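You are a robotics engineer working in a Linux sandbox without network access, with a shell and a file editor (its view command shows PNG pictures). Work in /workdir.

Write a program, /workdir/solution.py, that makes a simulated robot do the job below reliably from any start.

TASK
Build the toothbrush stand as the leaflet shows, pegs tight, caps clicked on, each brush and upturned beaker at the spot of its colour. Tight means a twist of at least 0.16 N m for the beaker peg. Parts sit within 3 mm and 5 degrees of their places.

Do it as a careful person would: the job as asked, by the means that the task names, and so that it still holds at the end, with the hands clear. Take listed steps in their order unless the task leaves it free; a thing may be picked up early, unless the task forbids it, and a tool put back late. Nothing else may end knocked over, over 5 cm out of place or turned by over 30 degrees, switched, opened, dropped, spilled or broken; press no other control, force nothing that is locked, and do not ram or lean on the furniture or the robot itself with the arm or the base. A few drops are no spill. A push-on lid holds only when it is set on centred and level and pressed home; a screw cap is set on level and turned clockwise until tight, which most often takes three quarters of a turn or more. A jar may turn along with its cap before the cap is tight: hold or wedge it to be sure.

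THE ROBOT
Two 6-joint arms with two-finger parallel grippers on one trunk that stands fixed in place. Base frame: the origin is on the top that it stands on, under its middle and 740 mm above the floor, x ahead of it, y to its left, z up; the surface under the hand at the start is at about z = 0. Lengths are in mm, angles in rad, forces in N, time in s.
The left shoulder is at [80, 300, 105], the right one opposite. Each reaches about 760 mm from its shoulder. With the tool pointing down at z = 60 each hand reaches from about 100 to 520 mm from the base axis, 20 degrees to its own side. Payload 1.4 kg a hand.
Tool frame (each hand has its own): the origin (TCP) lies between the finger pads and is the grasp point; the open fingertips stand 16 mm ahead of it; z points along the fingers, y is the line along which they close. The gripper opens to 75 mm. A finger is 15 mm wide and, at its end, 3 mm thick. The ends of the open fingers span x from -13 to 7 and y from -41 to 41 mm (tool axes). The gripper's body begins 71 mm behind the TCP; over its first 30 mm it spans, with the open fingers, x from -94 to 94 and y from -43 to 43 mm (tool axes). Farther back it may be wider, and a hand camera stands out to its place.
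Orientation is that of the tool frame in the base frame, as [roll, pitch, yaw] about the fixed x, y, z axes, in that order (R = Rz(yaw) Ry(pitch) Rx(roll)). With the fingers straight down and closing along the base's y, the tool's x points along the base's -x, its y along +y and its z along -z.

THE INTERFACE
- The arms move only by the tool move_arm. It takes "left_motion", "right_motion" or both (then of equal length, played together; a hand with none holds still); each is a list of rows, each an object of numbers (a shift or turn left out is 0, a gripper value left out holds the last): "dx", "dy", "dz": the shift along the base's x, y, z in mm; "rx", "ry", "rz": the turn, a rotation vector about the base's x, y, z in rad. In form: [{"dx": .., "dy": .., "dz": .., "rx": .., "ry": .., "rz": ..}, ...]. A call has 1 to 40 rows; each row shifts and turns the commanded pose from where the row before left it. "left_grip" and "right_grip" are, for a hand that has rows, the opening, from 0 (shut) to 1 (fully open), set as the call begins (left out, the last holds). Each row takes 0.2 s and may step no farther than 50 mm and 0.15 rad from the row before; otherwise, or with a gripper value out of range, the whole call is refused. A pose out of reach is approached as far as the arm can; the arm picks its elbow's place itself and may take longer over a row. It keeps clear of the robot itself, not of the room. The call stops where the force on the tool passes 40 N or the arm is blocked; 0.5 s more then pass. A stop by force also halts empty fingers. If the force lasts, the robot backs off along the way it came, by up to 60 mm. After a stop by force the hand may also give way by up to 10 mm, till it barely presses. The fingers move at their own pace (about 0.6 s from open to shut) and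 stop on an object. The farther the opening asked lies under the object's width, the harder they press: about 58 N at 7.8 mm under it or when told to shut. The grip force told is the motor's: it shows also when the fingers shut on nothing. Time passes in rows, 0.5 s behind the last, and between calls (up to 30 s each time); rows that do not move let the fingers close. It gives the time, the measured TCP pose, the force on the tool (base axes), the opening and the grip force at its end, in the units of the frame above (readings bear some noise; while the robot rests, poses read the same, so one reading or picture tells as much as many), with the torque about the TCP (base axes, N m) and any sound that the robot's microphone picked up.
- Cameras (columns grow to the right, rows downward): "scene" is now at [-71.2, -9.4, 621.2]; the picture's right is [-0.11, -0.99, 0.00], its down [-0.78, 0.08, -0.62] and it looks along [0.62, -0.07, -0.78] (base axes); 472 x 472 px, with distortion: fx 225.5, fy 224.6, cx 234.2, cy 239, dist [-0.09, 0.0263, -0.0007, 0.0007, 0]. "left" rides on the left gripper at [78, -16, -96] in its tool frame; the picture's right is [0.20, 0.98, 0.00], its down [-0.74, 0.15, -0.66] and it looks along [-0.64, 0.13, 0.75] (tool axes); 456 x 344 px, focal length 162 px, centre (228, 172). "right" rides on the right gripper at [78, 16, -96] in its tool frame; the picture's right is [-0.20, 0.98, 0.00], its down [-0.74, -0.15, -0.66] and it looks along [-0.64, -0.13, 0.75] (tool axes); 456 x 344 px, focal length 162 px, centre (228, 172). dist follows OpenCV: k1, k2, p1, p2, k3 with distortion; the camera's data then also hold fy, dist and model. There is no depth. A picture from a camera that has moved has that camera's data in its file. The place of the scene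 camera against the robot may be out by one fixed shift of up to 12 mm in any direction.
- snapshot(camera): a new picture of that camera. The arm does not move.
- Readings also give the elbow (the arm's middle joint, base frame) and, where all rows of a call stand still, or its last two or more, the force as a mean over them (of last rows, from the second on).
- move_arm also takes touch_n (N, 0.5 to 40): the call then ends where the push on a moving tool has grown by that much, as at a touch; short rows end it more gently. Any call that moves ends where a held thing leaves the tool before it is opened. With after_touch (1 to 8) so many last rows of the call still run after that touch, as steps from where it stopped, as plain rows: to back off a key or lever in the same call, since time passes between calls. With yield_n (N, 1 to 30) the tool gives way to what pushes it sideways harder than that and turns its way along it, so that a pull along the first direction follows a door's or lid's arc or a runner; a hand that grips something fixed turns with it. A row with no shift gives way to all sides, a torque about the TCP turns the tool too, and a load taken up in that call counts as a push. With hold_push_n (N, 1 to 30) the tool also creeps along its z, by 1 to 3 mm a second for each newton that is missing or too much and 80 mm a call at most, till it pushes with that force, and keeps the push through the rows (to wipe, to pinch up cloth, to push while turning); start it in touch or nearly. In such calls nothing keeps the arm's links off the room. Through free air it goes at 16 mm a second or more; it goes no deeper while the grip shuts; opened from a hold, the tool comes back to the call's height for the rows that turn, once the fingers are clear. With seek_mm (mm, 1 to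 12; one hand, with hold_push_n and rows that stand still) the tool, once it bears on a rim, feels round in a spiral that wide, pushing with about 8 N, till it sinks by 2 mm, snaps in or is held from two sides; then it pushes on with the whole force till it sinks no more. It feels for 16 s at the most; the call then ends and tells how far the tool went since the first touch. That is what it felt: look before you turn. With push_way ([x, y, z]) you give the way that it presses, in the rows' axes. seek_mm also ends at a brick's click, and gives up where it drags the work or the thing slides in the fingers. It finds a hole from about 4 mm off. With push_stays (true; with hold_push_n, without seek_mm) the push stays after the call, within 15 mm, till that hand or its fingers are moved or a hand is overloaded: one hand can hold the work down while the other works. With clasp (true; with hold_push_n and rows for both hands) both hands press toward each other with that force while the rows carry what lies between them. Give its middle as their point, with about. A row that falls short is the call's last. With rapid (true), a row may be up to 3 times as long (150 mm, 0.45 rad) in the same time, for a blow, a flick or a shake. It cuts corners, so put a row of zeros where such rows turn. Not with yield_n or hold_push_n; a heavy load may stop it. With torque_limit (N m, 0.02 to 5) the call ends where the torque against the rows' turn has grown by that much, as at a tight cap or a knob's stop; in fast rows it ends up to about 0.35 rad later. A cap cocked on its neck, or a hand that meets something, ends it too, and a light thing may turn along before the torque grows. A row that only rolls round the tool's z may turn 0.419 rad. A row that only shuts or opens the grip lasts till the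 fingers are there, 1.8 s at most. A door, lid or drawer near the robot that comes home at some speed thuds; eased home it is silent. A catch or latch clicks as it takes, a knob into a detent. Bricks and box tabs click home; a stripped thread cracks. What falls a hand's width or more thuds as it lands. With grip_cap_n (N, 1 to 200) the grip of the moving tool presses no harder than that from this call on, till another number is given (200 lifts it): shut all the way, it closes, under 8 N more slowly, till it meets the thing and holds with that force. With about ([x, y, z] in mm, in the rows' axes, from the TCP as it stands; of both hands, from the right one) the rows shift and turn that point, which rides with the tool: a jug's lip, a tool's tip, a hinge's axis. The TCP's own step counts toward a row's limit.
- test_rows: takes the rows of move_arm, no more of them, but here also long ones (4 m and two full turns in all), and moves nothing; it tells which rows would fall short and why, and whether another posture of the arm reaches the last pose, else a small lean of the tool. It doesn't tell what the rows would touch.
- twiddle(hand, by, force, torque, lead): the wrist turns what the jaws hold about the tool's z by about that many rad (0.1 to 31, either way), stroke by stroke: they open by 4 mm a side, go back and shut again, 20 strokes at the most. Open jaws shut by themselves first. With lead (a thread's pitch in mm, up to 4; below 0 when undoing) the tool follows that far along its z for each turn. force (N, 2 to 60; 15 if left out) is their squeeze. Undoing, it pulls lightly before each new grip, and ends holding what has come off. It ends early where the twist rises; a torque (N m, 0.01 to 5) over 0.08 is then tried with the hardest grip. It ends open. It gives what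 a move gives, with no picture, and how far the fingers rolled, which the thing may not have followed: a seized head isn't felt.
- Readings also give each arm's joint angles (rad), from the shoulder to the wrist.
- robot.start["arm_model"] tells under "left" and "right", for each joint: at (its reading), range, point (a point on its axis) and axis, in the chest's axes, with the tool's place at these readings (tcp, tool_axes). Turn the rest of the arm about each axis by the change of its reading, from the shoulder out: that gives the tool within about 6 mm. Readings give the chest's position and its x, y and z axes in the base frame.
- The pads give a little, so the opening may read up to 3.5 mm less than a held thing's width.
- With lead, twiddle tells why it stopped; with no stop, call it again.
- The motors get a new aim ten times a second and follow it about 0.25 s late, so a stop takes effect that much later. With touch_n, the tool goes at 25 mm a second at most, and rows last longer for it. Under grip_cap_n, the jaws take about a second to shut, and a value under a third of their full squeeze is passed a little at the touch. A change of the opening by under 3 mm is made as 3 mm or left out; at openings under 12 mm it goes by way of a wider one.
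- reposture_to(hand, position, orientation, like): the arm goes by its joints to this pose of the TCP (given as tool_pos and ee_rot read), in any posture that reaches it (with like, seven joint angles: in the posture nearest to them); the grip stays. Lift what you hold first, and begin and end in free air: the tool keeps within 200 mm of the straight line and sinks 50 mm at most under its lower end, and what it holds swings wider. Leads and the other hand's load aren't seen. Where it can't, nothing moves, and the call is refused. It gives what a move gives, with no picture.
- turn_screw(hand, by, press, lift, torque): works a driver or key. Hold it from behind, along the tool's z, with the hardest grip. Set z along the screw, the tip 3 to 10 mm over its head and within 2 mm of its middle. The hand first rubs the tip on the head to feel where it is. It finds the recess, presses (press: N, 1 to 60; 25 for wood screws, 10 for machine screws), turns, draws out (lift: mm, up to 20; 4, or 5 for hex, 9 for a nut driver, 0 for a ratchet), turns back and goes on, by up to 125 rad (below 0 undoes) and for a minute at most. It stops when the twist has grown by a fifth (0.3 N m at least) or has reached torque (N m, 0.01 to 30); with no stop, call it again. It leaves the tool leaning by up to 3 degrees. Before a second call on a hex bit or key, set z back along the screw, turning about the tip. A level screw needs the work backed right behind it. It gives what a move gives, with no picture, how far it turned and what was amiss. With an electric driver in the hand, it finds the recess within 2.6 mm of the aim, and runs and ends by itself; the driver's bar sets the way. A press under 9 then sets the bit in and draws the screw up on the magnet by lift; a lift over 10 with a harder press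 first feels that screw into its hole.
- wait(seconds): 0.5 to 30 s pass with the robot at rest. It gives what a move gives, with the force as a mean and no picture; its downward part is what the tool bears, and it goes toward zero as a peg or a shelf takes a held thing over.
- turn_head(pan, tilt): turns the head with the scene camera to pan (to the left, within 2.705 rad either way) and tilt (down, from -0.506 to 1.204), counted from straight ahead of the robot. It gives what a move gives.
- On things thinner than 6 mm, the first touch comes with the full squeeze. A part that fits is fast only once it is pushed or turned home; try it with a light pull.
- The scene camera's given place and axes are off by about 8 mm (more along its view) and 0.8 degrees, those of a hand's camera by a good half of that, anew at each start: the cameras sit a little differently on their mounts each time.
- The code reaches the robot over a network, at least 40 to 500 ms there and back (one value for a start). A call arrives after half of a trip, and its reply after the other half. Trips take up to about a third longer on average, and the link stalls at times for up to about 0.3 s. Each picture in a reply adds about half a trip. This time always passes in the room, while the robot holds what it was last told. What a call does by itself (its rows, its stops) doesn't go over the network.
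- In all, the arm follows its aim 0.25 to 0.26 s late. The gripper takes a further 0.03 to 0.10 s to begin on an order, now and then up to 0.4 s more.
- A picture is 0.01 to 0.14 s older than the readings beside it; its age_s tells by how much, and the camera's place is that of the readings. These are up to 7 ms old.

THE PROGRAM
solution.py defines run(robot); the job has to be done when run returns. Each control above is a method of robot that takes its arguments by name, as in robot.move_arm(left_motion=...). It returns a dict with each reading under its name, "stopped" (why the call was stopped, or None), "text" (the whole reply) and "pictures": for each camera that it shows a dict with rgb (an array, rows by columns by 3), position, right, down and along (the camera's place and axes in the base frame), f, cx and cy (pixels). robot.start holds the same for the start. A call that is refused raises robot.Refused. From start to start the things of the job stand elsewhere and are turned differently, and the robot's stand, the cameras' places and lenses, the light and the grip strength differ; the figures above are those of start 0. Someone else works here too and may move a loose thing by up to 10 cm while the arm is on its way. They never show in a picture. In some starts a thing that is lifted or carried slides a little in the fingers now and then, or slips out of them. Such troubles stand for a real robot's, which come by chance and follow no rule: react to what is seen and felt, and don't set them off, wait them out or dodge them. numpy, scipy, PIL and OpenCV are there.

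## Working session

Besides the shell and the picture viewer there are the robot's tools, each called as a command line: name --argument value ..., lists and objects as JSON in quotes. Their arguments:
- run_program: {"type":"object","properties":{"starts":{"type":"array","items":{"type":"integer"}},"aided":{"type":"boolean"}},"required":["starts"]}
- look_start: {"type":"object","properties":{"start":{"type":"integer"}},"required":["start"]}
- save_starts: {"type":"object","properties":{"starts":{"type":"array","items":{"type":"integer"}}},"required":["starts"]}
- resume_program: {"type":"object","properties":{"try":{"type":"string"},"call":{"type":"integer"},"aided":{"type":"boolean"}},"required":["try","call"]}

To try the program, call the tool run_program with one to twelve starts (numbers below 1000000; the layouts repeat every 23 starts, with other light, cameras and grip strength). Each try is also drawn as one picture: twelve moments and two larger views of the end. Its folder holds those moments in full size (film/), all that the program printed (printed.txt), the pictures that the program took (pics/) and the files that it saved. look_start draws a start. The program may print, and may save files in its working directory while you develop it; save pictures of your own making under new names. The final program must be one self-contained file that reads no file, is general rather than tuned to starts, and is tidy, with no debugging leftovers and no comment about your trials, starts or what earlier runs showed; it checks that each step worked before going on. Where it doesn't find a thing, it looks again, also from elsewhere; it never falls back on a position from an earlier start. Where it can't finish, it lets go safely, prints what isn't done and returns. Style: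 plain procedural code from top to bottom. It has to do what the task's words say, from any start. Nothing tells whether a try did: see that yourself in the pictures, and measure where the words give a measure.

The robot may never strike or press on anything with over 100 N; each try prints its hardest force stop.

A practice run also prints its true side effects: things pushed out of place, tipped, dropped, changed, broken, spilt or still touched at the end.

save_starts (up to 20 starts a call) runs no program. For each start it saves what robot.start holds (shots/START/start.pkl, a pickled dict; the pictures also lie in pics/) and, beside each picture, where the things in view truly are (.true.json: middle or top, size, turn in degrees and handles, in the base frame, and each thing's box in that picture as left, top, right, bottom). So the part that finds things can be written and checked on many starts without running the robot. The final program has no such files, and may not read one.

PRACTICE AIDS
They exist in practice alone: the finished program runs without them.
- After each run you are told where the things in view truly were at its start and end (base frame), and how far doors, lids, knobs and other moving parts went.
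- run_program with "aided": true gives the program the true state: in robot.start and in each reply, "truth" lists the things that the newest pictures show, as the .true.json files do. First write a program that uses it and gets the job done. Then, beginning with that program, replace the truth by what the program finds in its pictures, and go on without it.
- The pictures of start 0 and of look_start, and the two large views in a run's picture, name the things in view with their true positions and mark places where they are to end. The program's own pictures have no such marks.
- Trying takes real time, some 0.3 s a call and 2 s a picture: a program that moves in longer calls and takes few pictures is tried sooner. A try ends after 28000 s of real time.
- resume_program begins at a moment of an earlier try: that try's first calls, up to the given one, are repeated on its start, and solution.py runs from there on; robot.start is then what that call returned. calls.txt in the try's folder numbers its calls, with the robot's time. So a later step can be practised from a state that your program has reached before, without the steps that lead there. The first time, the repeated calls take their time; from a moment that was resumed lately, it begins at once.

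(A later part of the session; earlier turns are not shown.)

resume_program --try "018_start1" --call 138

```text
start 1: the program ran to its end; ended at 479 s after 100 calls; force stops 0; side effects: stand bridge is still touched; picture: runs/019_start1/film.png
truly, at the start (base frame, mm): drip dish middle [450.0, 70.0, 10.0], turned 63.0 degrees; brush bridge middle [450.0, -171.0, 6.0], turned -60.0 degrees; bamboo post middle [378.0, 193.0, 65.0], turned -90.0 degrees; bamboo post middle [378.0, 137.0, 65.0], turned -90.0 degrees; green beaker middle [293.0, -606.0, 43.0], turned -120.0 degrees; orange beaker middle [216.0, -361.0, 43.0], turned -138.0 degrees; red toothbrush middle [365.0, -405.0, 97.0], turned -90.0 degrees; yellow toothbrush middle [365.0, -485.0, 97.0], turned -90.0 degrees; pink toothbrush middle [365.0, -365.0, 97.0], turned -90.0 degrees; black toothbrush middle [365.0, -445.0, 97.0], turned -90.0 degrees; post cap middle [284.0, 155.0, 9.0], turned -88.0 degrees; beaker peg middle [205.0, 370.0, 16.0], turned -170.0 degrees; post cap middle [143.0, 222.0, 9.0], turned -115.0 degrees; beaker peg middle [325.0, 313.0, 16.0], turned -108.0 degrees; mouthwash bottle middle [703.0, 420.0, 107.0], turned -95.0 degrees; lid middle [703.0, 420.0, 202.0], turned -95.0 degrees
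truly, at the end (base frame, mm): drip dish middle [258.0, -110.0, 24.0], turned 90.0 degrees; brush bridge middle [258.0, -109.0, 139.0], turned 90.0 degrees; bamboo post middle [258.0, -196.0, 65.0], turned -90.0 degrees; bamboo post middle [258.0, -24.0, 65.0], turned -89.0 degrees; orange beaker middle [216.0, -361.0, 43.0], turned -138.0 degrees; red toothbrush middle [365.0, -405.0, 97.0], turned -90.0 degrees; pink toothbrush middle [365.0, -365.0, 97.0], turned -90.0 degrees; black toothbrush middle [365.0, -445.0, 97.0], turned -90.0 degrees; post cap middle [284.0, 155.0, 9.0], turned -88.0 degrees; beaker peg middle [205.0, 370.0, 16.0], turned -170.0 degrees; post cap middle [143.0, 222.0, 9.0], turned -115.0 degrees; beaker peg middle [325.0, 313.0, 16.0], turned -108.0 degrees; stand foot middle [258.0, -110.0, 16.0], turned -90.0 degrees; leaflet middle [670.0, -171.0, 133.0], turned -89.0 degrees
trial 0 [-0. -0. -0.] ends [10.4 10.9] t 296 pivot 0.011
trial 1 [0.505 1.363 0.001] ends [11.5 10.6] t 17 pivot 0.059
trial 2 [-0.663 -0.942  0.006] ends [9.4 8.8] t 8 pivot 0.062
trial 3 [ 1.962  0.327 -0.01 ] ends [21.6  0.5] t 30 pivot 0.202
trial 4 [-1.15   1.92   0.002] ends [22.5 12.7] t 27 pivot 0.274
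trial 5 [-2.079 -0.1   -0.009] ends [12.4 11.8] t 8 pivot 0.276
trial 6 [-0.755 -0.586 -0.006] ends [10.   8.7] t 8 pivot 0.279
trial 7 [ 0.664 -0.076 -0.005] ends [ 1.2 21.1] t 28 pivot 0.126
END t=479 cpu=11
```

```bash
cd /workdir; grep -v "^    held" runs/019_start1/log.txt | cut -c1-130; cat v/t8_0.txt
```

```text
#139  look right foot9/1 leaf10/1 brid8/2
#142  look right foot9/0 leaf10/1 brid9/0
    stir 0 [ 1.3  0.4 16.4  5.5 -0.3  1.8] [ 0. -0.  0.] t=293
#144  look right foot9/0 leaf10/1 brid8/0
trial 0 [-0. -0. -0.] ends [10.4 10.9] t 296 pivot 0.011
#147  look right foot10/0 leaf10/1 brid9/0
#149  look right foot9/1 leaf10/1 brid9/0
    stir 0 [-2.1 -1.8 21.9 -8.   6.4  3. ] [1. 1. 8.] t=308
    stir 5 [-0.7 -1.6 21.6 -3.  -4.3  0.4] [-4. -3.  1.] t=312
#154  look right foot10/0 leaf10/0 brid8/1
    stir 7 [ 1.9  0.6 14.  19.6 48.1 -4.5] [-4. -3. -3.] t=316
#156  look right foot10/1 leaf9/0 brid8/0
trial 1 [0.505 1.363 0.001] ends [11.5 10.6] t 17 pivot 0.059
#159  look right foot10/0 leaf10/0 brid8/0
#161  look right foot10/1 leaf10/0 brid9/0
#164  look right foot9/0 leaf9/0 brid8/1
    stir 0 [ 1.9  0.3 16.9 12.   4.7 -0.5] [1. 0. 1.] t=331
#166  look right foot9/0 leaf10/0 brid9/0
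trial 2 [-0.663 -0.942  0.006] ends [9.4 8.8] t 8 pivot 0.062
#169  look right foot10/0 leaf10/0 brid9/0
#171  look right foot9/1 leaf10/0 brid8/0
    stir 0 [-3.6 -1.2 19.8 -9.6 15.8  2.2] [1. 0. 4.] t=346
#175  look right foot9/1 leaf10/0 brid8/2
    stir 5 [ 0.7  0.4 15.8  5.4 73.5  5.3] [2. 4. 3.] t=350
#177  look right foot9/1 leaf10/0 brid8/2
    stir 7 [  4.8  -0.1  11.1   6.2 125.3   6.2] [-2. -4. -3.] t=355
#179  look right foot9/1 leaf9/0 brid8/0
    stir 8 [  2.8  -2.2  11.1 -19.9 123.7  12.2] [-4. -2.  1.] t=360
#181  look right foot9/0 leaf10/0 brid8/1
    stir 6 [  5.7  -0.   11.   -3.6 127.7   4. ] [-3. -3.  0.] t=365
#183  look right foot10/1 leaf10/0 brid8/0
    stir 8 [  3.1   2.5  11.1  -2.3 123.5   0.5] [2. 4. 5.] t=370
#184  look right foot10/0 leaf10/0 brid8/0
trial 3 [ 1.962  0.327 -0.01 ] ends [21.6  0.5] t 30 pivot 0.202
#187  look right foot10/1 leaf10/0 brid9/2
#189  look right foot10/1 leaf10/0 brid8/0 cap!9/1
    stir 0 [ -0.7  -3.6  21.7 -11.5   4.5  -0.1] [2. 1. 8.] t=384
    stir 5 [-1.6 -0.9 21.6 -2.1  3.7 -4.6] [3. 1. 5.] t=388
    stir 7 [-0.3 -0.7 21.5 -1.2  2.2 -1.9] [-4. -1.  2.] t=392
    stir 8 [ 0.5 -3.7 21.7 -8.8 -3.2  1.9] [-3. -1.  2.] t=396
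    stir 6 [-0.2 -0.7 21.7 -3.9  2.9  1.7] [3. 1. 4.] t=401
#197  look right foot9/0 leaf10/0 brid8/1
    stir 8 [-1.   2.4 17.7 13.6 56.9  2.2] [4. 1. 3.] t=405
#198  look right foot9/0 leaf10/0 brid8/0
trial 4 [-1.15   1.92   0.002] ends [22.5 12.7] t 27 pivot 0.274
#201  look right foot10/0 leaf9/0 brid8/0 cap10/1
#203  look right foot10/0 leaf9/0 brid8/1 cap10/0
#206  look right foot9/1 leaf9/0 brid8/0 cap10/0
    stir 0 [ 1.5 -0.8 16.6  2.6  2.  -0.9] [ 0. -1.  2.] t=418
#208  look right foot10/0 leaf10/0 brid8/0 cap10/1
trial 5 [-2.079 -0.1   -0.009] ends [12.4 11.8] t 8 pivot 0.276
#211  look right foot10/0 leaf9/0 brid8/0 cap10/0
#213  look right foot9/0 leaf9/0 brid8/0 cap10/0
#216  look right foot10/1 leaf9/0 brid8/0 cap10/0
    stir 0 [ 1.5  0.3 16.2  5.9  2.1  2.2] [ 1. -0.  2.] t=433
#218  look right foot10/1 leaf10/0 brid9/1
trial 6 [-0.755 -0.586 -0.006] ends [10.   8.7] t 8 pivot 0.279
#221  look right foot10/1 leaf10/0 brid9/0 cap10/0
#223  look right foot10/0 leaf9/0 brid9/0 cap10/0
    stir 0 [-0.2 -1.2 21.2 -3.4  3.2 -2.9] [3. 1. 9.] t=448
    stir 5 [ 0.5 -1.8 21.2 -5.5  1.9 -1.2] [-1. -2.  1.] t=453
    stir 7 [ 1.   1.  19.2  9.4 -5.7  2.8] [-4. -2. -1.] t=457
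#229  look right foot9/1 leaf10/0 brid8/3
    stir 8 [ -0.9   3.2  15.6  14.7 -69.7  -3.1] [2. 2. 4.] t=461
#231  look right foot10/1 leaf10/0 brid9/1
    stir 6 [ -4.4   0.9  13.4   2.1 -97.9  -7.9] [ 4. -1.  5.] t=466
#233  look right foot9/0 leaf10/0 brid8/0
    stir 8 [  -6.2    0.9   11.3   -6.8 -114.7   -3.9] [ 4. -0.  5.] t=471
#234  look right foot9/0 leaf10/0 brid8/0
trial 7 [ 0.664 -0.076 -0.005] ends [ 1.2 21.1] t 28 pivot 0.126
#237  look right foot9/1 leaf10/0 brid9/0
END t=479 cpu=11
0 28s  | dish l0:7 | post l0:6 l22:6 | brid r0:7 | cap r0:7 l-7:7 | peg l60:12 r0:6(4.2) FAIL-white | beak r22:7 r22:7 | brus r60:7 r60:8 r75:9 r75:9
1 43s  | dish l7:8 | post l0:6 l30:6 | brid r0:7 | cap l-7:7 l-30:14 r7:7 | peg l75:13 r0:6(2.6) l52:12 r0:6(3.5) | beak r15:6 r22:7 | brus r60:8 r68:8 r75:9 r75:9 NOROUTE2
2 52s  | dish l0:7 | post l0:6 l22:6 | brid l7:7 | cap l0:7 r0:7 NOROUTE1 NOROUTE2 | peg l68:12 r0:6(4.2) l82:19 l60:12 l0:6(4.2) | beak r22:7 NOROUTE2 l52:10 | brus r60:7 r60:8 r75:9 r75:9
3 38s  | dish l0:7 | post l0:6 l22:6 | brid r0:7 | cap r0:7 l0:7 | peg l-105:19 l60:12 r0:6(4.2) l60:12 l0:6(4.2) | beak r22:6 l45:7 | brus r60:8 r60:8 r75:9 r75:9
4 53s  | dish l0:7 | post l0:6 l22:6 | brid FAIL-wood | cap l0:7 l-30:15 r0:7 | peg l52:12 r0:6(4.2) l-45:12 l0:6(4.2) | beak r22:6 r-30:7 | brus r60:7 r60:8 r75:9 NOROUTE2 r75:9
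5 41s  | dish l0:7 | post l0:6 l22:6 | brid l7:7 | cap l0:7 r0:7 | peg l60:12 r0:6(4.2) l68:12 l0:6(4.2) | beak r22:6 r15:8 | brus r60:7 r60:8 r75:9 r75:9
6 52s  | dish r-7:7 | post l0:6 l22:6 | brid r0:7 | cap l0:7 r0:7 | peg l-105:19 r68:12 l0:6(4.2) l52:12 r0:6(4.2) | beak r22:6 NOROUTE2 l52:9 | brus r60:7 r60:8 r75:9 r75:9
missing peg
7 9s  | dish FAIL-white | post FAIL-wood FAIL-wood | brid FAIL-wood | cap FAIL-dark FAIL-dark | peg FAIL-white | beak FAIL-green FAIL-orange | brus FAIL-red FAIL-yellow FAIL-pink FAIL-dark
8 37s  | dish r-15:7 | post l0:6 l22:6 | brid r0:7 | cap l0:7 r-7:8 | peg l60:12 r0:6(4.2) l60:12 l0:6(4.2) | beak r22:6 r22:7 | brus r60:7 r60:8 r75:9 r75:9
9 44s  | dish l-15:7 | post l0:6 l0:6 | brid l7:8 | cap l7:7 l7:7 | peg l75:13 l0:6(3.5) l120:19 l60:12 l0:6(4.2) | beak l-15:12 r15:6 FAIL-green | brus r68:9 r68:10 l-15:14 r60:8 l52:16 r75:9
10 35s  | dish r7:8 | post l0:6 l22:6 | brid r0:7 | cap r0:7 r7:7 | peg l68:12 r0:6(3.8) FAIL-white | beak r15:6 r0:13 l45:7 | brus r60:8 r75:10 r60:22 r30:15 l75:9 FAIL-dark
11 55s  | dish l0:7 | post l0:6 l22:6 | brid r0:7 | cap r0:7 l0:7 | peg l68:13 r0:6(4.2) l-112:20 r-52:13 l0:6(4.2) | beak r22:6 r-15:12 r22:6 | brus r60:7 r60:8 r75:9 r75:9
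12 46s  | dish r-7:7 | post l0:6 l22:6 | brid r0:7 | cap l0:7 r0:7 | peg l60:13 r0:6(4.2) l98:19 l60:12 l0:6(4.2) | beak r22:7 NOROUTE2 r-30:7 | brus r60:8 r60:8 r75:9 NOROUTE2 r75:9
13 49s  | dish l7:8 | post l0:6 l22:6 | brid r0:7 | cap l0:7 r15:7 | peg l68:12 r0:6(4.2) l-45:13 l0:6(4.2) | beak r38:8 NOROUTE2 l45:8 | brus r60:7 r60:8 r75:9 r75:9
14 41s  | dish r0:7 | post l0:6 l30:6 | brid r0:7 | cap r0:7 r-15:7 | peg l60:12 r0:6(2.6) l112:19 r60:12 r0:6(3.5) | beak r15:6 r22:7 | brus r60:8 r68:8 r75:9 NOROUTE2 r75:9 NOROUTE2
15 44s  | dish l-15:7 | post l0:6 l0:6 | brid l7:8 | cap l7:7 l7:7 | peg l68:12 l0:6(4.2) l-45:13 l0:6(4.2) | beak l30:7 l38:9 NOROUTE1 NOROUTE2 | brus r68:9 r68:10 l-15:14 r60:8 l52:16 r75:9
16 40s  | dish r-15:7 | post l0:6 l30:6 | brid r0:7 | cap l7:7 r30:9 | peg l-112:20 r-60:13 r0:6(2.6) l60:12 r0:6(3.5) | beak r15:6 r22:7 | brus r60:7 r68:9 r75:10 r75:9 NOROUTE2
17 43s  | dish r-15:7 | post l0:6 l22:6 | brid r0:7 | cap r0:7 r7:7 | peg l-112:19 l68:12 r0:6(3.8) l-45:13 r0:6(2.3) | beak r15:7 r-7:13 l45:7 | brus r60:8 r75:10 r60:22 r30:15 l75:9 FAIL-dark
18 33s  | dish l0:7 | post l0:6 l22:6 | brid r0:7 | cap l0:7 r30:8 | peg l60:12 r0:6(4.2) FAIL-white | beak r22:6 r22:7 | brus r60:7 r60:8 r75:9 NOROUTE2 r75:9
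missing peg
19 9s  | dish FAIL-white | post FAIL-wood FAIL-wood | brid FAIL-wood | cap FAIL-dark FAIL-dark | peg FAIL-white | beak FAIL-green FAIL-orange | brus FAIL-red FAIL-yellow FAIL-pink FAIL-dark
20 37s  | dish r-15:7 | post l0:6 l30:6 | brid r0:7 | cap l-7:7 r7:7 | peg l68:12 r0:6(2.6) l82:19 l68:12 r0:6(3.5) | beak r15:6 r22:7 | brus r60:8 r68:8 r75:9 NOROUTE2 r75:9
21 51s  | dish r-15:7 | post l0:6 l30:6 | brid r0:7 | cap r0:7 r7:7 | peg l68:12 r0:6(2.6) l75:13 l0:6(4.1) | beak r15:6 r22:8 | brus r60:8 r68:8 r75:9 NOROUTE2 r75:9
22 23s  | dish l0:7 | post l0:6 l0:6 | brid r30:8 | cap l7:7 l7:7 | peg l-45:12 l0:6(4.2) FAIL-white | beak l30:7 FAIL-green | brus r68:9 r68:10 l-15:14 r60:8 l52:16 r75:9
```

```bash
cd /workdir; cat > v/e2.py <<'EOF'
import sys;sys.path.insert(0,'/workdir/dev')
from ed import sub
s=open('/workdir/src/k_steps.py').read()
a=s.index('def stir(arm, rim):');b=s.index('def peck(')
s=s[:a]+'''def stir(arm, rim, stray):
    """Sets the bridge on the pins and rubs it round on them. The posts sway along, so the circles have to be wide."""
    tool, middle = shift(*stray) @ tool_for(arm, rim), goal_of(arm.move)[:3, 3] + [0, 0, rim]
    swoop(arm, tool, middle, 3)
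    for radius, depth in ((0, 0), (5, 1), (7, 1.7), (7, 2.4)):
        if radius:
            angles = RANDOM.uniform(0, 2 * PI) + RANDOM.choice([-0.7, 0.7]) * np.arange(15)
            radii = radius * np.r_[0.5, np.ones(12), 0.5, 0]
            sway = shift(radii * np.cos(angles), radii * np.sin(angles), -depth) \\
                @ shift(*middle) @ turn(Z, radii / 350 * np.sin(1.4 * angles)) @ shift(*-middle)
            rub(arm, reach(arm, sway @ tool), middle, 1.5)
        if tool_now(arm)[2, 3] < tool[2, 3] - 0.5:
            check_held(arm, 0.25)
        state(arm, "stir %d" % radius)  # dev
        if height(arm) < rim - 1.5:
            return press(arm, shift(z=height(arm) - 5) @ goal_of(arm.move), [0, 0, -1])


'''+s[b:]
open('/workdir/src/k_steps.py','w').write(s)
sub('k_steps','def peck(arm, rim, attempt, lead):','def peck(arm, rim, stray, lead):')
sub('k_steps','''    move, stray = arm.move, RANDOM.normal(0, min(0.15 * attempt, 1.5), 3) * [1, 1, 0]
''','''    move = arm.move
''')
sub('k_steps','''        if long:
            (tip_in if joint is JOINTS["dish"] else stir)(arm, rim)
            if height(arm) < rim - 2:
                check_held(arm, 0.1)
        else:
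            lead = peck(arm, rim, attempt, lead)
''','''        stray = RANDOM.normal(0, min(0.2 * attempt, 1.3), 3) * [1, 1, 0]
        if joint is JOINTS["dish"]:
            tip_in(arm, rim)
        elif joint is JOINTS["bridge"]:
            stir(arm, rim, stray)
        else:
            lead = peck(arm, rim, stray, lead)
        if long and height(arm) < rim - 2:
            check_held(arm, 0.1)
''')
sub('k_steps','range(6 if long else 16)','range(8 if long else 16)')
EOF
python v/e2.py; sed -i 's/stir(arm,rim);/stir(arm,rim,np.zeros(3));/; s/range(8)/range(10)/; s/\[1.2,1.2,0.008\]/[1.3,1.3,0.01]/' dev/x9.py;  python dev/build.py resume=runs/018_start1/st_0138.pkl exp=x9.py
```

```text
(no output)
```

resume_program --try "018_start1" --call 138

```text
start 1: the program ran to its end; ended at 512 s after 123 calls; force stops 0; side effects: stand bridge is still touched; picture: runs/020_start1/film.png
truly, at the start (base frame, mm): drip dish middle [450.0, 70.0, 10.0], turned 63.0 degrees; brush bridge middle [450.0, -171.0, 6.0], turned -60.0 degrees; bamboo post middle [378.0, 193.0, 65.0], turned -90.0 degrees; bamboo post middle [378.0, 137.0, 65.0], turned -90.0 degrees; green beaker middle [293.0, -606.0, 43.0], turned -120.0 degrees; orange beaker middle [216.0, -361.0, 43.0], turned -138.0 degrees; red toothbrush middle [365.0, -405.0, 97.0], turned -90.0 degrees; yellow toothbrush middle [365.0, -485.0, 97.0], turned -90.0 degrees; pink toothbrush middle [365.0, -365.0, 97.0], turned -90.0 degrees; black toothbrush middle [365.0, -445.0, 97.0], turned -90.0 degrees; post cap middle [284.0, 155.0, 9.0], turned -88.0 degrees; beaker peg middle [205.0, 370.0, 16.0], turned -170.0 degrees; post cap middle [143.0, 222.0, 9.0], turned -115.0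 degrees; beaker peg middle [325.0, 313.0, 16.0], turned -108.0 degrees; mouthwash bottle middle [703.0, 420.0, 107.0], turned -95.0 degrees; lid middle [703.0, 420.0, 202.0], turned -95.0 degrees
truly, at the end (base frame, mm): drip dish middle [258.0, -110.0, 24.0], turned 90.0 degrees; brush bridge middle [257.0, -110.0, 138.0], turned 90.0 degrees; bamboo post middle [258.0, -196.0, 65.0], turned -90.0 degrees; bamboo post middle [258.0, -24.0, 65.0], turned -90.0 degrees; green beaker middle [293.0, -606.0, 43.0], turned -120.0 degrees; orange beaker middle [216.0, -361.0, 43.0], turned -138.0 degrees; red toothbrush middle [365.0, -405.0, 97.0], turned -90.0 degrees; yellow toothbrush middle [365.0, -485.0, 97.0], turned -90.0 degrees; pink toothbrush middle [365.0, -365.0, 97.0], turned -90.0 degrees; black toothbrush middle [365.0, -445.0, 97.0], turned -90.0 degrees; post cap middle [284.0, 155.0, 9.0], turned -88.0 degrees; beaker peg middle [205.0, 370.0, 16.0], turned -170.0 degrees; post cap middle [143.0, 222.0, 9.0], turned -115.0 degrees; beaker peg middle [325.0, 313.0, 16.0], turned -108.0 degrees; stand foot middle [258.0, -110.0, 16.0], turned -90.0 degrees; leaflet middle [670.0, -171.0, 133.0], turned -89.0 degrees
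trial 0 [-0. -0. -0.] ends [10.9 10.7] t 296 pivot 0.012
trial 1 [0.547 1.477 0.001] ends [22.9 10.9] t 20 pivot 0.077
trial 2 [-0.718 -1.02   0.007] ends [8.5 7.3] t 8 pivot 0.083
trial 3 [ 2.125  0.355 -0.012] ends [22.2 13.6] t 18 pivot 0.133
trial 4 [-1.246  2.08   0.002] ends [12.1 10.5] t 22 pivot 0.175
trial 5 [-2.252 -0.109 -0.012] ends [21.  13.3] t 19 pivot 0.215
trial 6 [-0.818 -0.634 -0.007] ends [12.2 12.2] t 8 pivot 0.214
trial 7 [ 0.719 -0.082 -0.006] ends [21.  11.7] t 20 pivot 0.269
trial 8 [ 0.533  1.079 -0.016] ends [22.1 10.7] t 21 pivot 0.324
trial 9 [-0.334 -1.275 -0.002] ends [13.3 13.4] t 8 pivot 0.327
END t=511 cpu=14
```

```bash
cd /workdir; grep  "^    stir\|^trial" runs/020_start1/log.txt | cut -c1-130; cat dev/st.py
```

```text
    stir 0 [ 1.3 -0.1 16.5  7.  -1.2 -2.9] [1. 0. 1.] t=293
trial 0 [-0. -0. -0.] ends [10.9 10.7] t 296 pivot 0.012
    stir 0 [ -2.3  -3.4  21.9 -14.6  10.3   4.3] [2. 1. 7.] t=308
    stir 5 [-1.5 -0.1 19.1  2.1 39.6 -3.4] [-3. -2. -1.] t=312
    stir 7 [-0.6  1.  17.8  1.7 53.5  5.7] [4. 2. 3.] t=317
    stir 7 [ 0.1 -0.9 16.9  9.5 69.1 -5. ] [-3. -2. -3.] t=322
trial 1 [0.547 1.477 0.001] ends [22.9 10.9] t 20 pivot 0.077
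    stir 0 [ 2.1 -0.1 15.2  3.8  3.6  1.3] [2. 0. 2.] t=335
trial 2 [-0.718 -1.02   0.007] ends [8.5 7.3] t 8 pivot 0.083
    stir 0 [-1.5 -0.4 21.6 -2.7  9.   2.5] [2. 1. 8.] t=350
    stir 5 [-1.7  0.5 21.7 -1.8 -0.8 -4.1] [2. 3. 6.] t=354
    stir 7 [-0.5 -0.4 21.5 -2.4 -8.1 -2.9] [-3. -2.  0.] t=359
    stir 7 [ 1.5 -0.3 18.2  6.8 49.9  1.2] [4. 2. 2.] t=363
trial 3 [ 2.125  0.355 -0.012] ends [22.2 13.6] t 18 pivot 0.133
    stir 0 [ -1.4  -3.9  21.7 -23.9  10.8   4.8] [2. 2. 9.] t=375
    stir 5 [-2.5  1.6 22.  -1.8  2.5 -0.7] [2. 4. 5.] t=380
    stir 7 [ 1.   1.9 17.8  5.6 30.2 -1.4] [3. 4. 2.] t=384
    stir 7 [ 1.  -0.1 14.8  2.6 38.2 -1.2] [3. 4. 2.] t=389
trial 4 [-1.246  2.08   0.002] ends [12.1 10.5] t 22 pivot 0.175
    stir 0 [-0.8 -1.8 21.5 -6.7  2.3  3.6] [3. 1. 9.] t=404
    stir 5 [-1.2  1.5 21.4 -1.9 -1.2  3.4] [4. 2. 5.] t=408
    stir 7 [-2.8 -0.  19.7  1.5 34.9 -6.5] [4. 2. 4.] t=412
    stir 7 [ 0.2  1.  17.3  0.9 44.3 -2.9] [4. 2. 2.] t=417
trial 5 [-2.252 -0.109 -0.012] ends [21.  13.3] t 19 pivot 0.215
    stir 0 [ 0.5  0.2 18.2  4.2  2.7 -3.1] [ 0. -0.  2.] t=430
trial 6 [-0.818 -0.634 -0.007] ends [12.2 12.2] t 8 pivot 0.214
    stir 0 [-1.9 -0.9 20.2  0.1 26.9 -5.3] [ 1. -0.  4.] t=445
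    stir 5 [-0.3  1.3 18.4 11.9 44.4 -2.7] [-2. -1.  0.] t=450
    stir 7 [-1.3 -0.9 17.2  5.5 62.5 -9.2] [2. 2. 1.] t=455
    stir 7 [-0.8  3.6 16.3 22.8 54.5  1. ] [-4. -2. -4.] t=460
trial 7 [ 0.719 -0.082 -0.006] ends [21.  11.7] t 20 pivot 0.269
    stir 0 [-1.9 -0.7 19.  -0.8 38.5 -2.4] [-0.  1.  4.] t=473
    stir 5 [-1.1  0.  18.1  8.3 46.5  0.4] [3. 2. 2.] t=478
    stir 7 [ -0.8  -2.5  16.8  11.3  63.2 -12. ] [-1.  0.  0.] t=483
    stir 7 [-1.6  0.5 16.4  8.6 65.9  2.5] [3. 2. 3.] t=488
trial 8 [ 0.533  1.079 -0.016] ends [22.1 10.7] t 21 pivot 0.324
    stir 0 [ 0.6 -0.9 17.7  1.6 -3.8  2.8] [ 1. -0.  3.] t=501
trial 9 [-0.334 -1.275 -0.002] ends [13.3 13.4] t 8 pivot 0.327
"""st.py run n1 n2 ...: replays saved studies and draws the overlay after each"""
from h import *
S=load()
def restore(f):
    import __main__
    st,(cam,pic),first=pickle.load(open(f,'rb'))
    S.world.__dict__.update(st)
    for t in S.world.things:
        t.kind=S.KINDS[t.name];t.solids,t.points=t.kind.solids,t.kind.points
    for t in S.world.fixed:
        for x in t.solids: x.faint=False
    cov=S.world.covariance.copy();err=[a.errors.copy() for a in S.world.arms]
    v=S.view_of(cam,pic);S.world.covariance=cov
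    for a,e in zip(S.world.arms,err): a.errors=e
    return v,first
if __name__=='__main__':
    A=dict(a.split('=') for a in sys.argv[2:] if '=' in a);ims=[]
    sc=int(A.get('sc',2));x0,y0,x1,y1=map(int,A.get('crop','60,0,400,240').split(','))
    for n in [a for a in sys.argv[2:] if '=' not in a]:
        v,first=restore('/workdir/runs/%s/st_%04d.pkl'%(sys.argv[1],int(n)))
        if 'pre' not in A: S.study(v,first)
        im=overlay(S,v,sc) if 'raw' not in A else cv2.resize(v.rgb.astype(np.uint8),None,fx=sc,fy=sc,interpolation=cv2.INTER_CUBIC)
        im=im[y0*sc:y1*sc,x0*sc:x1*sc].copy();cv2.putText(im,n,(4,14),0,.5,(255,255,255));ims.append(im)
    c=int(A.get('cols',2));ims+=[ims[0]*0]*(-len(ims)%c)
    cv2.imwrite('/workdir/v/st.png',np.vstack([np.hstack(ims[i:i+c]) for i in range(0,len(ims),c)])[...,::-1])
```

```bash
cd /workdir; cat > v/e3.py <<'EOF'
import sys;sys.path.insert(0,'/workdir/dev')
from ed import sub
s=open('/workdir/src/k_steps.py').read()
a=s.index('def stir(arm, rim, stray):');b=s.index('def lower(arm):')
s=s[:a]+'''def peck(arm, rim, aside):
    """Comes down on an opening, a little aside of where its middle is thought to be."""
    if arm.move.joint.play[0] > 0.8:
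        slide(arm, shift(*aside) @ tool_for(arm, rim + 4), 3)
        slide(arm, shift(*aside) @ tool_for(arm, rim - 5.5), 2.5, free=False)
    else:
        swoop(arm, shift(*aside) @ tool_for(arm, rim), goal_of(arm.move)[:3, 3] + [0, 0, rim], 3.5)


def pass_rim(arm, rim):
    """Tries an opening, along a widening spiral, until the held thing goes in.

    Where it lands on something firm, the landing shows how far the arm strays. The pins sway and show nothing.
    """
    move, joint, lead, phase = arm.move, arm.move.joint, np.zeros(3), RANDOM.uniform(0, 2 * PI)
    long, firm = len(joint.ends) > 1, joint is not JOINTS["bridge"] and joint is not JOINTS["cap"]
    for attempt in range(8 if joint is JOINTS["dish"] else 16):
        if attempt:
            draw_out(arm, rim)
        else:
            slide(arm, tool_for(arm, rim + 6))
        if long or attempt % 2 == 0:
            check_held(arm)
        stray = carry(turn(Z, phase + 2.4 * attempt), [joint.spiral * np.sqrt(attempt), 0, 0])
        if joint is JOINTS["dish"]:
            tip_in(arm, rim)
        else:
            peck(arm, rim, lead + stray)
        if long and height(arm) < rim - 0.5:
            check_held(arm, 0.25)
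        state(arm, "peck")  # dev
        lead -= 0.6 * firm * np.clip(misses(arm).mean(0) - stray, -3, 3) * [1, 1, 0]
        if rim - 4 < height(arm) < (rim - 1.5 if joint is JOINTS["bridge"] else np.inf):
            press(arm, shift(*stray) @ shift(z=rim - 6) @ goal_of(move), [0, 0, -1])
            if long and height(arm) < rim - 2:
                check_held(arm, 0.1)
            state(arm, "rub")  # dev
        if height(arm) < rim - 3.5:
            return
    draw_out(arm, rim)
    raise Setback("the %s does not go in" % arm.held.name)


'''+s[b:]
open('/workdir/src/k_steps.py','w').write(s)
sub('b_parts','''care=0.5, play=(0.3, 0.003, 0.03), drop=0.0):''','''care=0.5, play=(0.3, 0.003, 0.03), drop=0.0, spiral=0.5):''')
sub('b_parts','''               play=play, drop=drop)''','''               play=play, drop=drop, spiral=spiral)''')
sub('b_parts','''play=(0.5, 0.003, 0.004)),''','''play=(0.5, 0.003, 0.004), spiral=0.8),''')
sub('b_parts','''joint([9], play=(0.5, 0.01, 0)),''','''joint([9], play=(0.5, 0.01, 0), spiral=0.9),''')
sub('b_parts','''play=(2, 0.015, 0)),''','''play=(2, 0.015, 0), spiral=1.5),''')
sub('b_parts','''play=(2, 0.03, 0.1), drop=8),''','''play=(2, 0.03, 0.1), drop=8, spiral=1.2),''')
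sub('b_parts','''care=0, play=(1, 0.02, 0.1)),''','''care=0, play=(1, 0.02, 0.1), spiral=0.8),''')
EOF
python v/e3.py
cat > dev/t14.py <<'EOF'
"""why does a thing have no plan: t14.py start name paint"""
from fake import *
s=int(sys.argv[1]);name=sys.argv[2]
m,v=truth_world(s);W=m.world;foot=m.named('foot')[0];W.spots=np.eye(6)
for step in m.places():
    if step[0][0]==name: break
    W.steps=[step]
    while m.open_tasks():
        t,place=m.open_tasks()[0];t.place=place;t.pose=foot.pose@place;t.handled=True
def show(tag,S,t):
    g=m.grasps_of(t.kind)
    for k in (0,1):
        c=S.costs[k].min(1);print('  ',tag,'LR'[k],' '.join('%.0f:%.1f'%(np.degrees(g.tilt[i]),c[i]) for i in np.flatnonzero(c<np.inf)))
for t in m.named(name):
    print(t.name,t.paint,m.middle_of(t),'z',t.pose[:3,2],'x',t.pose[:3,0]);show('start',m.site(t,t.pose,t.joint),t)
for n,p,place in step:
    print('place',(foot.pose@place)[:3,3]);show('end',m.site(t,foot.pose@place,m.JOINTS[name]),t)
print([(t.name,m.middle_of(t).round()[:2].tolist()) for t in W.things if t.place is None and t.pose is not None])
EOF
cd dev; export OMP_NUM_THREADS=1; for a in "0 peg" "10 peg" "18 peg" "22 peg" "4 bridge" "9 beaker" "22 beaker"; do echo "== $a"; python t14.py $a | cut -c1-260; done
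```

```text
== 0 peg
peg white [163.05 344.17  16.28] z [-0.28 -0.96  0.05] x [-0.01 -0.05 -1.  ]
   start L 
   start R 
peg white [375.13 316.87  16.28] z [-0.71  0.71  0.05] x [-0.03  0.03 -1.  ]
   start L -112:0.9 -105:0.7 -98:0.7 -90:0.7 -82:0.7 -75:0.8 -68:0.8 -60:0.9 -52:0.9 -45:1.0 -38:2.0 52:1.0 60:0.9 68:0.9 75:0.9 -105:1.9 -52:1.8 -45:1.5 52:1.6 60:1.5 68:1.9
   start R 
place [258.   85.3  20.5]
   end L 0:0.6 0:0.7
   end R 
place [ 258.  -205.3   20.5]
   end L 
   end R 0:0.5 0:0.5
[('foot', [258.0, -60.0]), ('leaflet', [614.0, -27.0]), ('rack', [365.0, -375.0]), ('holder', [378.0, 215.0]), ('brush', [364.0, -355.0]), ('brush', [364.0, -435.0]), ('brush', [364.0, -315.0]), ('brush', [364.0, -395.0]), ('beaker', [374.0, -525.0]), ('beaker
== 10 peg
peg white [356.85 321.09  16.28] z [ 0.87 -0.5   0.05] x [ 0.04 -0.02 -1.  ]
   start L 68:0.8 75:0.8 82:0.8 90:0.8 98:0.8 105:0.8 112:0.8 120:0.9 128:0.9 135:1.5 68:1.7 120:1.9 128:1.5
   start R 
peg white [336.13 213.12  16.28] z [-0.73 -0.68  0.05] x [-0.04 -0.03 -1.  ]
   start L 
   start R 
place [208.   35.3  20.5]
   end L 0:0.6 0:0.7
   end R 0:0.4 0:0.3
place [ 208.  -255.3   20.5]
   end L 
   end R 0:1.0
[('foot', [208.0, -110.0]), ('leaflet', [593.0, -130.0]), ('rack', [315.0, -425.0]), ('holder', [328.0, 165.0]), ('brush', [364.0, -405.0]), ('brush', [364.0, -485.0]), ('brush', [364.0, -365.0]), ('brush', [364.0, -445.0]), ('beaker', [169.0, -499.0]), ('beak
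== 18 peg
peg white [168.07 311.16  16.28] z [-0.41 -0.91  0.05] x [-0.02 -0.04 -1.  ]
   start L 
   start R 
peg white [409.11 359.86  16.28] z [-0.64  0.77  0.05] x [-0.03  0.04 -1.  ]
   start L -120:1.9 -112:0.8 -105:0.7 -98:0.7 -90:0.7 -82:0.8 -75:0.8 -68:0.8 -60:0.9 -52:1.0 -45:1.0 -38:2.0 52:1.0 60:0.9 68:0.8 75:0.8 82:0.9 90:0.9 -112:1.5 -105:1.9 -52:1.9 -45:1.6 52:1.6 60:1.5 68:1.9
   start R 
place [258.   85.3  20.5]
   end L 0:0.6 0:0.7
   end R 
place [ 258.  -205.3   20.5]
   end L 
   end R 0:0.5 0:0.5
[('foot', [258.0, -60.0]), ('leaflet', [603.0, 33.0]), ('rack', [365.0, -375.0]), ('holder', [378.0, 215.0]), ('brush', [364.0, -355.0]), ('brush', [364.0, -435.0]), ('brush', [364.0, -315.0]), ('brush', [364.0, -395.0]), ('beaker', [222.0, -486.0]), ('beaker'
== 22 peg
peg white [524.18 416.98  16.28] z [-0.99  0.12  0.05] x [-0.05  0.01 -1.  ]
   start L -82:0.7 -75:0.7 -68:0.7 -60:0.8 -52:0.8 -45:0.8 -38:1.8 -52:1.7 -45:1.4
   start R 
peg white [695.94 341.17  16.28] z [ 0.36 -0.93  0.05] x [ 0.02 -0.05 -1.  ]
   start L 
   start R 
place [313.74 301.74  20.5 ]
   end L 0:0.4 0:0.4
   end R 
place [108.26  96.26  20.5 ]
   end L 0:0.4 0:0.4
   end R 0:0.7 0:0.7
[('foot', [211.0, 199.0]), ('leaflet', [531.0, 2.0]), ('rack', [64.0, -99.0]), ('holder', [490.0, 309.0]), ('brush', [77.0, -84.0]), ('brush', [20.0, -140.0]), ('brush', [105.0, -56.0]), ('brush', [48.0, -112.0]), ('beaker', [-128.0, 24.0]), ('beaker', [-60.0,
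== 4 bridge
bridge wood [ 154.   -294.      6.25] z [0. 0. 1.] x [-0.09 -1.    0.  ]
   start L 
   start R 
place [258.  -60.  100.8]
   end L 7:0.4 15:0.5 22:0.6 30:0.7 15:0.9 22:0.9 30:1.1 7:0.8 15:0.9 22:1.0 30:1.1
   end R 0:0.3 7:0.4 15:0.5 22:0.6 30:0.8 0:0.8 7:0.8 15:0.9 22:1.0 30:1.1 -7:0.8 0:0.7 7:0.8 15:0.9 22:1.0 30:1.2
[('foot', [258.0, -60.0]), ('leaflet', [622.0, -113.0]), ('rack', [365.0, -375.0]), ('holder', [378.0, 215.0]), ('brush', [364.0, -355.0]), ('brush', [364.0, -435.0]), ('brush', [364.0, -315.0]), ('brush', [364.0, -395.0]), ('bridge', [154.0, -294.0]), ('beake
== 9 beaker
beaker green [-112.     25.     43.25] z [0. 0. 1.] x [-0.91  0.41  0.  ]
   start L 
   start R 
beaker orange [-67.   242.    43.25] z [0. 0. 1.] x [ 0.42 -0.91  0.  ]
   start L -15:0.5 -7:0.6 0:2.2
   start R 68:2.8
place [313.74 301.74  32.6 ]
   end L -30:1.8 -22:1.6 7:0.8 15:0.9 22:1.0 30:1.1 38:1.5 45:2.0 52:2.1
   end R 
place [108.26  96.26  32.6 ]
   end L 15:1.7 22:1.1 30:1.2 38:1.5 45:1.9 52:2.1
   end R -22:1.2 15:0.9 22:1.0 30:1.1 38:1.2 45:1.3 52:1.7 60:2.0
[('foot', [211.0, 199.0]), ('leaflet', [462.0, -48.0]), ('rack', [64.0, -99.0]), ('holder', [490.0, 309.0]), ('brush', [77.0, -84.0]), ('brush', [20.0, -140.0]), ('brush', [105.0, -56.0]), ('brush', [48.0, -112.0]), ('beaker', [-112.0, 25.0]), ('beaker', [-67.
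== 22 beaker
beaker green [-128.     24.     43.25] z [0. 0. 1.] x [ 0.97 -0.26  0.  ]
   start L 
   start R 
beaker orange [-60.    91.    43.25] z [0. 0. 1.] x [0.24 0.97 0.  ]
   start L -30:1.4 -22:1.0 -15:1.0 -7:0.6 0:0.8 22:1.6 30:0.8 38:0.6 45:1.6 52:2.1
   start R -30:1.4 -22:1.0 -15:1.0 -7:1.0 0:1.0 7:0.9 15:1.2 22:1.3 30:1.7 38:2.5 45:3.4 52:3.5 60:4.7
place [313.74 301.74  32.6 ]
   end L -30:1.8 -22:1.6 7:0.8 15:0.9 22:1.0 30:1.1 38:1.5 45:2.0 52:2.1
   end R 
place [108.26  96.26  32.6 ]
   end L 15:1.7 22:1.1 30:1.2 38:1.5 45:1.9 52:2.1
   end R -22:1.2 15:0.9 22:1.0 30:1.1 38:1.2 45:1.3 52:1.7 60:2.0
[('foot', [211.0, 199.0]), ('leaflet', [531.0, 2.0]), ('rack', [64.0, -99.0]), ('holder', [490.0, 309.0]), ('brush', [77.0, -84.0]), ('brush', [20.0, -140.0]), ('brush', [105.0, -56.0]), ('brush', [48.0, -112.0]), ('beaker', [-128.0, 24.0]), ('beaker', [-60.0,
```

```bash
cd /workdir; python - <<'EOF'
import re
s=open('dev/fake.py').read()
s=s.replace("""    back=510
""","""    for n,h in(('post','holder'),('brush','rack')):
        P=[t.pose[:2,3] for t in m.named(n) if t.pose is not None]
        if len(P)==len(m.named(n)): m.named(h)[0].pose[:2,3]=np.mean(P,0)
    back=510
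""")
s=s.replace("for s2 in (s,s+23):","for s2 in (s,s+23,s+46):")
open('dev/fake.py','w').write(s)
EOF
ls shots | sort -n | tr '\n' ' '; ls runs | grep -i "start\(7\|19\|9\)$"; cat > dev/t15.py <<'EOF'
"""what blocks the grasps: t15.py start name index"""
from fake import *
s=int(sys.argv[1]);name=sys.argv[2]
m,v=truth_world(s);W=m.world;foot=m.named('foot')[0];W.spots=np.eye(6)
for step in m.places():
    if step[0][0]==name: break
    W.steps=[step]
    while m.open_tasks():
        t,place=m.open_tasks()[0];t.place=place;t.pose=foot.pose@place;t.handled=True
t=m.named(name)[int(sys.argv[3])];g=m.grasps_of(t.kind)
for o in m.named(name):
    if o is not t: o.pose=foot.pose@step[0][2]
NB=len(m.LINK_BALLS);NH=NB+len(m.HAND_BALLS);NC=NH+len(m.CAMERA_BALLS)
for a in W.arms:
    tools=t.pose@g.poses;k=np.nonzero((g.cost<np.inf)&(tools[...,2,2]<-0.2));J=m.joints_for(a,tools[k],-0.03,0);ok=~np.isnan(J[:,0]);out=[]
    for i in np.flatnonzero(ok):
        c,r=m.robot_balls(a,J[i],m.hand_balls(a,g.width[0]+2*t.kind.spare));res=[(c[:,2]-r,'table')]
        for o in m.obstacles():
            if o is not t:
                d=m.distances(c,o)-r
                if o is a.pedestal: d[:NB]=99
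                res.append((d,o.name))
        res.sort(key=lambda x:x[0].min());big=[x for x in res if x[1]!='table']
        out.append((big[0][0].min(),res[0][0].min(),'tilt %.0f hold %d turn %d zz %.2f J %s '%(np.degrees(g.tilt[k[0][i]]),k[0][i]//48,k[1][i],tools[k][i][2,2],J[i].round(2))+' '.join('%s:%s%d:%.0f'%(n,'LHCF'[np.searchsorted([NB,NH,NC],d.argmin(),'right')],d.argmin(),d.min()) for d,n in res[:3])))
    out=[o for o in out if o[1]>-8];out.sort(key=lambda x:-x[0]);print(a.side,len(k[0]),ok.sum())
    for o in out[:5]: print('  ',o[2])
EOF
cd dev; export OMP_NUM_THREADS=1; for a in "0 peg 0" "18 peg 0" "22 peg 1" "4 bridge 0" "9 beaker 0" "22 beaker 0"; do echo "== $a"; python t15.py $a | cut -c1-260; done
```

```text
0 1 2 3 4 5 6 7 8 9 10 11 12 13 14 15 16 17 18 19 20 21 22 23 24 25 26 27 28 29 30 31 32 33 34 35 36 37 38 39 008_start9
009_start9
== 0 peg 0
left 713 354
   tilt -60 hold 0 turn 22 zz -0.77 J [-0.34 -0.07  2.46  1.29 -0.45 -1.6 ] table:F51:-6 pedestal:F34:15 foot:C29:37
   tilt -68 hold 0 turn 22 zz -0.82 J [-0.21 -0.09  2.45  1.27 -0.38 -1.48] table:F51:-6 pedestal:F34:15 foot:C29:37
   tilt -75 hold 0 turn 22 zz -0.85 J [-0.08 -0.08  2.44  1.25 -0.32 -1.37] table:F51:-6 pedestal:F34:15 foot:C29:45
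   tilt -52 hold 0 turn 22 zz -0.72 J [-0.47 -0.04  2.47  1.32 -0.51 -1.73] table:F51:-5 pedestal:F44:15 foot:C29:47
   tilt 105 hold 0 turn 10 zz -0.82 J [-0.06 -0.04  2.42  1.34  0.19  1.79] table:F33:-6 pedestal:F51:15 holder:L15:83
right 713 109
   tilt -52 hold 0 turn 22 zz -0.72 J [ 1.28  1.02  0.85  0.56 -0.42  0.34] table:F51:-5 pedestal:F44:15 peg:L13:60
   tilt -45 hold 0 turn 22 zz -0.65 J [ 1.29  0.89  1.16  0.25 -0.37  0.4 ] table:F51:-5 pedestal:F44:12 peg:L13:45
   tilt -38 hold 0 turn 22 zz -0.57 J [ 1.31  0.81  1.39 -0.02 -0.31  0.45] table:F51:-4 pedestal:C29:2 peg:L13:33
   tilt -52 hold 0 turn 23 zz -0.79 J [ 1.36  1.05  0.72  0.7  -0.18  0.22] pedestal:F47:-1 table:F51:0 bridge:L5:76
   tilt -45 hold 0 turn 23 zz -0.72 J [ 1.36  0.89  1.09  0.37 -0.14  0.25] pedestal:F47:-1 table:F51:1 peg:L13:68
== 18 peg 0
left 713 353
   tilt -52 hold 0 turn 22 zz -0.72 J [-0.69  0.01  2.42  1.35 -0.46 -1.8 ] table:F51:-5 pedestal:F34:17 peg:L15:18
   tilt 90 hold 0 turn 10 zz -0.87 J [-0.55 -0.05  2.43  1.28  0.11  1.49] table:F33:-6 pedestal:F53:17 peg:L14:37
   tilt -60 hold 0 turn 22 zz -0.77 J [-0.57 -0.03  2.42  1.32 -0.4  -1.68] table:F51:-6 pedestal:F34:17 peg:L14:32
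   tilt -68 hold 0 turn 22 zz -0.82 J [-0.44 -0.05  2.42  1.29 -0.34 -1.56] table:F51:-6 pedestal:F34:17 foot:C29:45
   tilt 82 hold 0 turn 10 zz -0.86 J [-0.67 -0.03  2.44  1.26  0.05  1.38] table:F33:-5 pedestal:F53:16 peg:L15:18
right 713 132
   tilt -38 hold 0 turn 22 zz -0.57 J [ 1.32  0.67  1.64 -0.16 -0.18  0.54] table:F51:-4 pedestal:F34:17 peg:L13:39
   tilt -30 hold 0 turn 22 zz -0.47 J [ 1.35  0.65  1.77 -0.38 -0.09  0.57] table:C29:-5 pedestal:F36:17 foot:H21:48
   tilt -45 hold 0 turn 22 zz -0.65 J [ 1.3   0.72  1.47  0.08 -0.26  0.51] table:F51:-5 pedestal:F34:17 peg:L13:44
   tilt -52 hold 0 turn 22 zz -0.72 J [ 1.29  0.81  1.26  0.33 -0.33  0.46] table:F51:-5 pedestal:F34:17 peg:L13:58
   tilt -60 hold 0 turn 22 zz -0.77 J [ 1.27  0.93  0.98  0.61 -0.4   0.4 ] table:F51:-6 pedestal:F34:17 foot:C31:67
== 22 peg 1
left 713 126
   tilt 135 hold 0 turn 14 zz -0.58 J [0.12 1.06 0.88 0.45 0.68 1.27] table:C29:-4 cap:L3:21 post:L3:28
   tilt 128 hold 0 turn 14 zz -0.66 J [0.08 1.06 0.82 0.53 0.53 1.26] table:F51:-5 cap:L3:20 post:L3:28
   tilt -112 hold 0 turn 2 zz -0.78 J [ 0.15  1.12  0.77  0.62  0.32 -1.79] table:F33:-4 cap:L4:19 peg:L3:25
   tilt -105 hold 0 turn 2 zz -0.82 J [ 0.11  1.11  0.74  0.69  0.17 -1.82] table:F33:-5 cap:L3:18 post:L3:24
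   tilt 120 hold 0 turn 14 zz -0.72 J [0.04 1.09 0.73 0.62 0.38 1.24] table:F51:-5 cap:L3:16 post:L3:23
right 713 0
== 4 bridge 0
left 96 13
   tilt 45 hold 2 turn 1 zz -0.71 J [-1.35  0.69  1.46  0.2   0.23  0.22] pedestal:F68:1 table:F33:1 foot:F44:14
   tilt 38 hold 2 turn 1 zz -0.79 J [-1.36  0.78  1.24  0.46  0.19  0.23] pedestal:F68:-5 table:F33:1 foot:F41:16
right 96 63
   tilt -22 hold 1 turn 1 zz -0.92 J [-1.03 -0.17  2.57  1.06 -0.22  0.59] table:F33:3 pedestal:F61:11 beaker:F50:31
   tilt 0 hold 1 turn 0 zz -1.00 J [ 0.7  -0.49  2.62  1.02 -0.01 -0.78] table:F51:2 pedestal:C29:9 foot:F61:15
   tilt -30 hold 1 turn 1 zz -0.87 J [-1.1  -0.01  2.53  1.08 -0.26  0.5 ] table:F33:3 pedestal:F64:7 beaker:F50:30
   tilt 7 hold 1 turn 0 zz -0.99 J [ 0.56 -0.62  2.65  1.02 -0.11 -0.92] table:F51:2 pedestal:F47:6 foot:F60:17
   tilt -15 hold 1 turn 1 zz -0.97 J [-0.95 -0.32  2.6   1.06 -0.16  0.69] table:F33:3 pedestal:F65:6 beaker:F50:31
== 9 beaker 0
left 504 190
   tilt 52 hold 0 turn 23 zz -0.61 J [-2.46  0.32  1.77  1.28 -0.89 -1.91] mast:H20:16 table:C29:42 foot:L0:96
   tilt 60 hold 0 turn 20 zz -0.50 J [-2.46 -0.22  2.5   0.08 -0.81 -0.66] mast:F50:8 table:C29:24 foot:H22:89
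   tilt -15 hold 0 turn 14 zz -0.97 J [-2.31  0.5   1.46  1.36 -0.17  0.72] mast:C29:7 table:F33:55 foot:L0:91
   tilt 68 hold 0 turn 19 zz -0.38 J [-2.41 -0.35  2.76 -0.37 -0.62 -0.31] mast:F43:5 table:C29:7 foot:H22:74
   tilt 52 hold 0 turn 21 zz -0.61 J [-2.45 -0.05  2.22  0.55 -0.85 -1.07] mast:F50:5 table:C29:42 foot:L0:95
right 504 195
   tilt -45 hold 0 turn 16 zz -0.71 J [ 2.47  0.56  1.63  1.18  0.75 -1.2 ] mast:C29:1 table:F68:36 brush:L4:46
   tilt 68 hold 0 turn 5 zz -0.38 J [2.45 0.33 1.9  0.86 1.18 1.55] mast:F68:0 table:C29:7 brush:L2:45
   tilt -15 hold 0 turn 16 zz -0.97 J [ 2.29  0.38  1.62  1.13  0.25 -1.47] mast:C30:-2 brush:L2:35 rack:L0:51
   tilt -15 hold 0 turn 17 zz -0.97 J [ 2.29  0.28  1.76  1.03  0.25 -1.75] mast:L13:-4 brush:L2:40 rack:L0:52
   tilt -22 hold 0 turn 17 zz -0.92 J [ 2.35  0.28  1.81  0.97  0.38 -1.69] mast:C30:-5 brush:L2:40 rack:L0:52
== 22 beaker 0
left 504 181
   tilt 45 hold 0 turn 10 zz -0.71 J [-2.44  0.26  1.79  1.14 -0.78 -1.69] mast:F50:10 table:F51:55 foot:L0:95
   tilt 38 hold 0 turn 11 zz -0.79 J [-2.37  0.35  1.64  1.33 -0.62 -1.91] mast:H24:10 table:F51:55 foot:L0:93
   tilt 68 hold 0 turn 6 zz -0.38 J [-2.4  -0.33  2.75 -0.43 -0.51 -0.25] mast:F50:4 table:C29:7 foot:H22:83
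   tilt 60 hold 0 turn 7 zz -0.50 J [-2.47 -0.22  2.51 -0.01 -0.74 -0.57] mast:F50:2 table:C29:24 foot:L0:94
   tilt 38 hold 0 turn 10 zz -0.79 J [-2.38  0.23  1.79  1.11 -0.65 -1.59] mast:F50:0 table:F51:55 foot:L0:93
right 504 189
   tilt 60 hold 0 turn 16 zz -0.50 J [2.44 0.43 1.68 1.14 1.04 1.73] mast:F68:10 table:C29:24 brush:L1:43
   tilt -22 hold 0 turn 5 zz -0.92 J [ 2.37  0.24  1.86  0.91  0.37 -1.83] mast:C29:7 brush:L3:44 rack:L0:52
   tilt -38 hold 0 turn 3 zz -0.79 J [ 2.45  0.62  1.45  1.3   0.6  -1.13] mast:C29:3 brush:L4:45 rack:L0:46
   tilt 60 hold 0 turn 17 zz -0.50 J [2.43 0.21 2.   0.6  1.02 1.22] mast:F68:2 table:C29:24 brush:L3:46
   tilt -15 hold 0 turn 4 zz -0.97 J [ 2.33  0.36  1.66  1.09  0.25 -1.6 ] mast:C30:1 brush:L2:37 rack:L0:51
```

look_start --start 22

```text
time_s: 0.0
left_tool_pos: [197.2, 624.9, 107.7]
left_ee_rot: [3.14, -0.011, -3.123]
left_force: [0.1, -0.4, -0.5]
left_wrist_torque: [-0.01, 0.02, 0.04]
left_finger_gap: 75.0
left_grasp_force: 0.1
left_joint angles: [-1.058, 0.394, 0.0, 1.421, 1.33, 1.581, -1.04]
left_elbow: [120.0, 406.1, 349.0]
right_tool_pos: [298.8, -242.5, 127.3]
right_ee_rot: [3.133, -0.007, -3.135]
right_force: [0.5, -0.4, 0.9]
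right_wrist_torque: [0.02, 0.01, -0.04]
right_finger_gap: 75.0
right_grasp_force: 0.0
right_joint angles: [0.195, 0.068, 0.0, 1.749, 1.332, 1.56, 0.188]
right_elbow: [97.0, -293.0, 368.2]
chest position: [-0.1, -0.1, 105.1]
chest axes: [[1.0, 0.0, 0.0], [0.0, 1.0, 0.0], [0.0, 0.0, 1.0]]
head pan, tilt: [0.337, 1.147]
pictures: runs/021_start22/pics/000_scene.png, runs/021_start22/pics/000_right.png, runs/021_start22/pics/000_left.png
```

View /workdir/runs/021_start22/pics/000_scene.png

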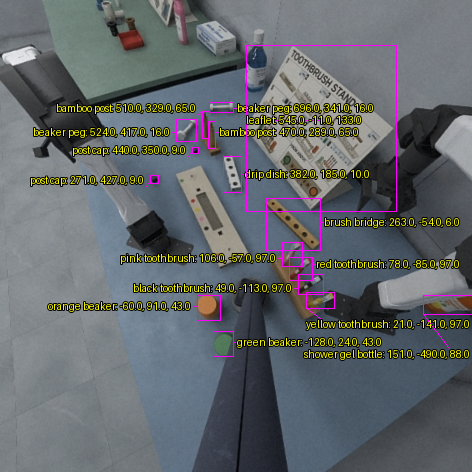

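View /workdir/runs/009_start9/film.png

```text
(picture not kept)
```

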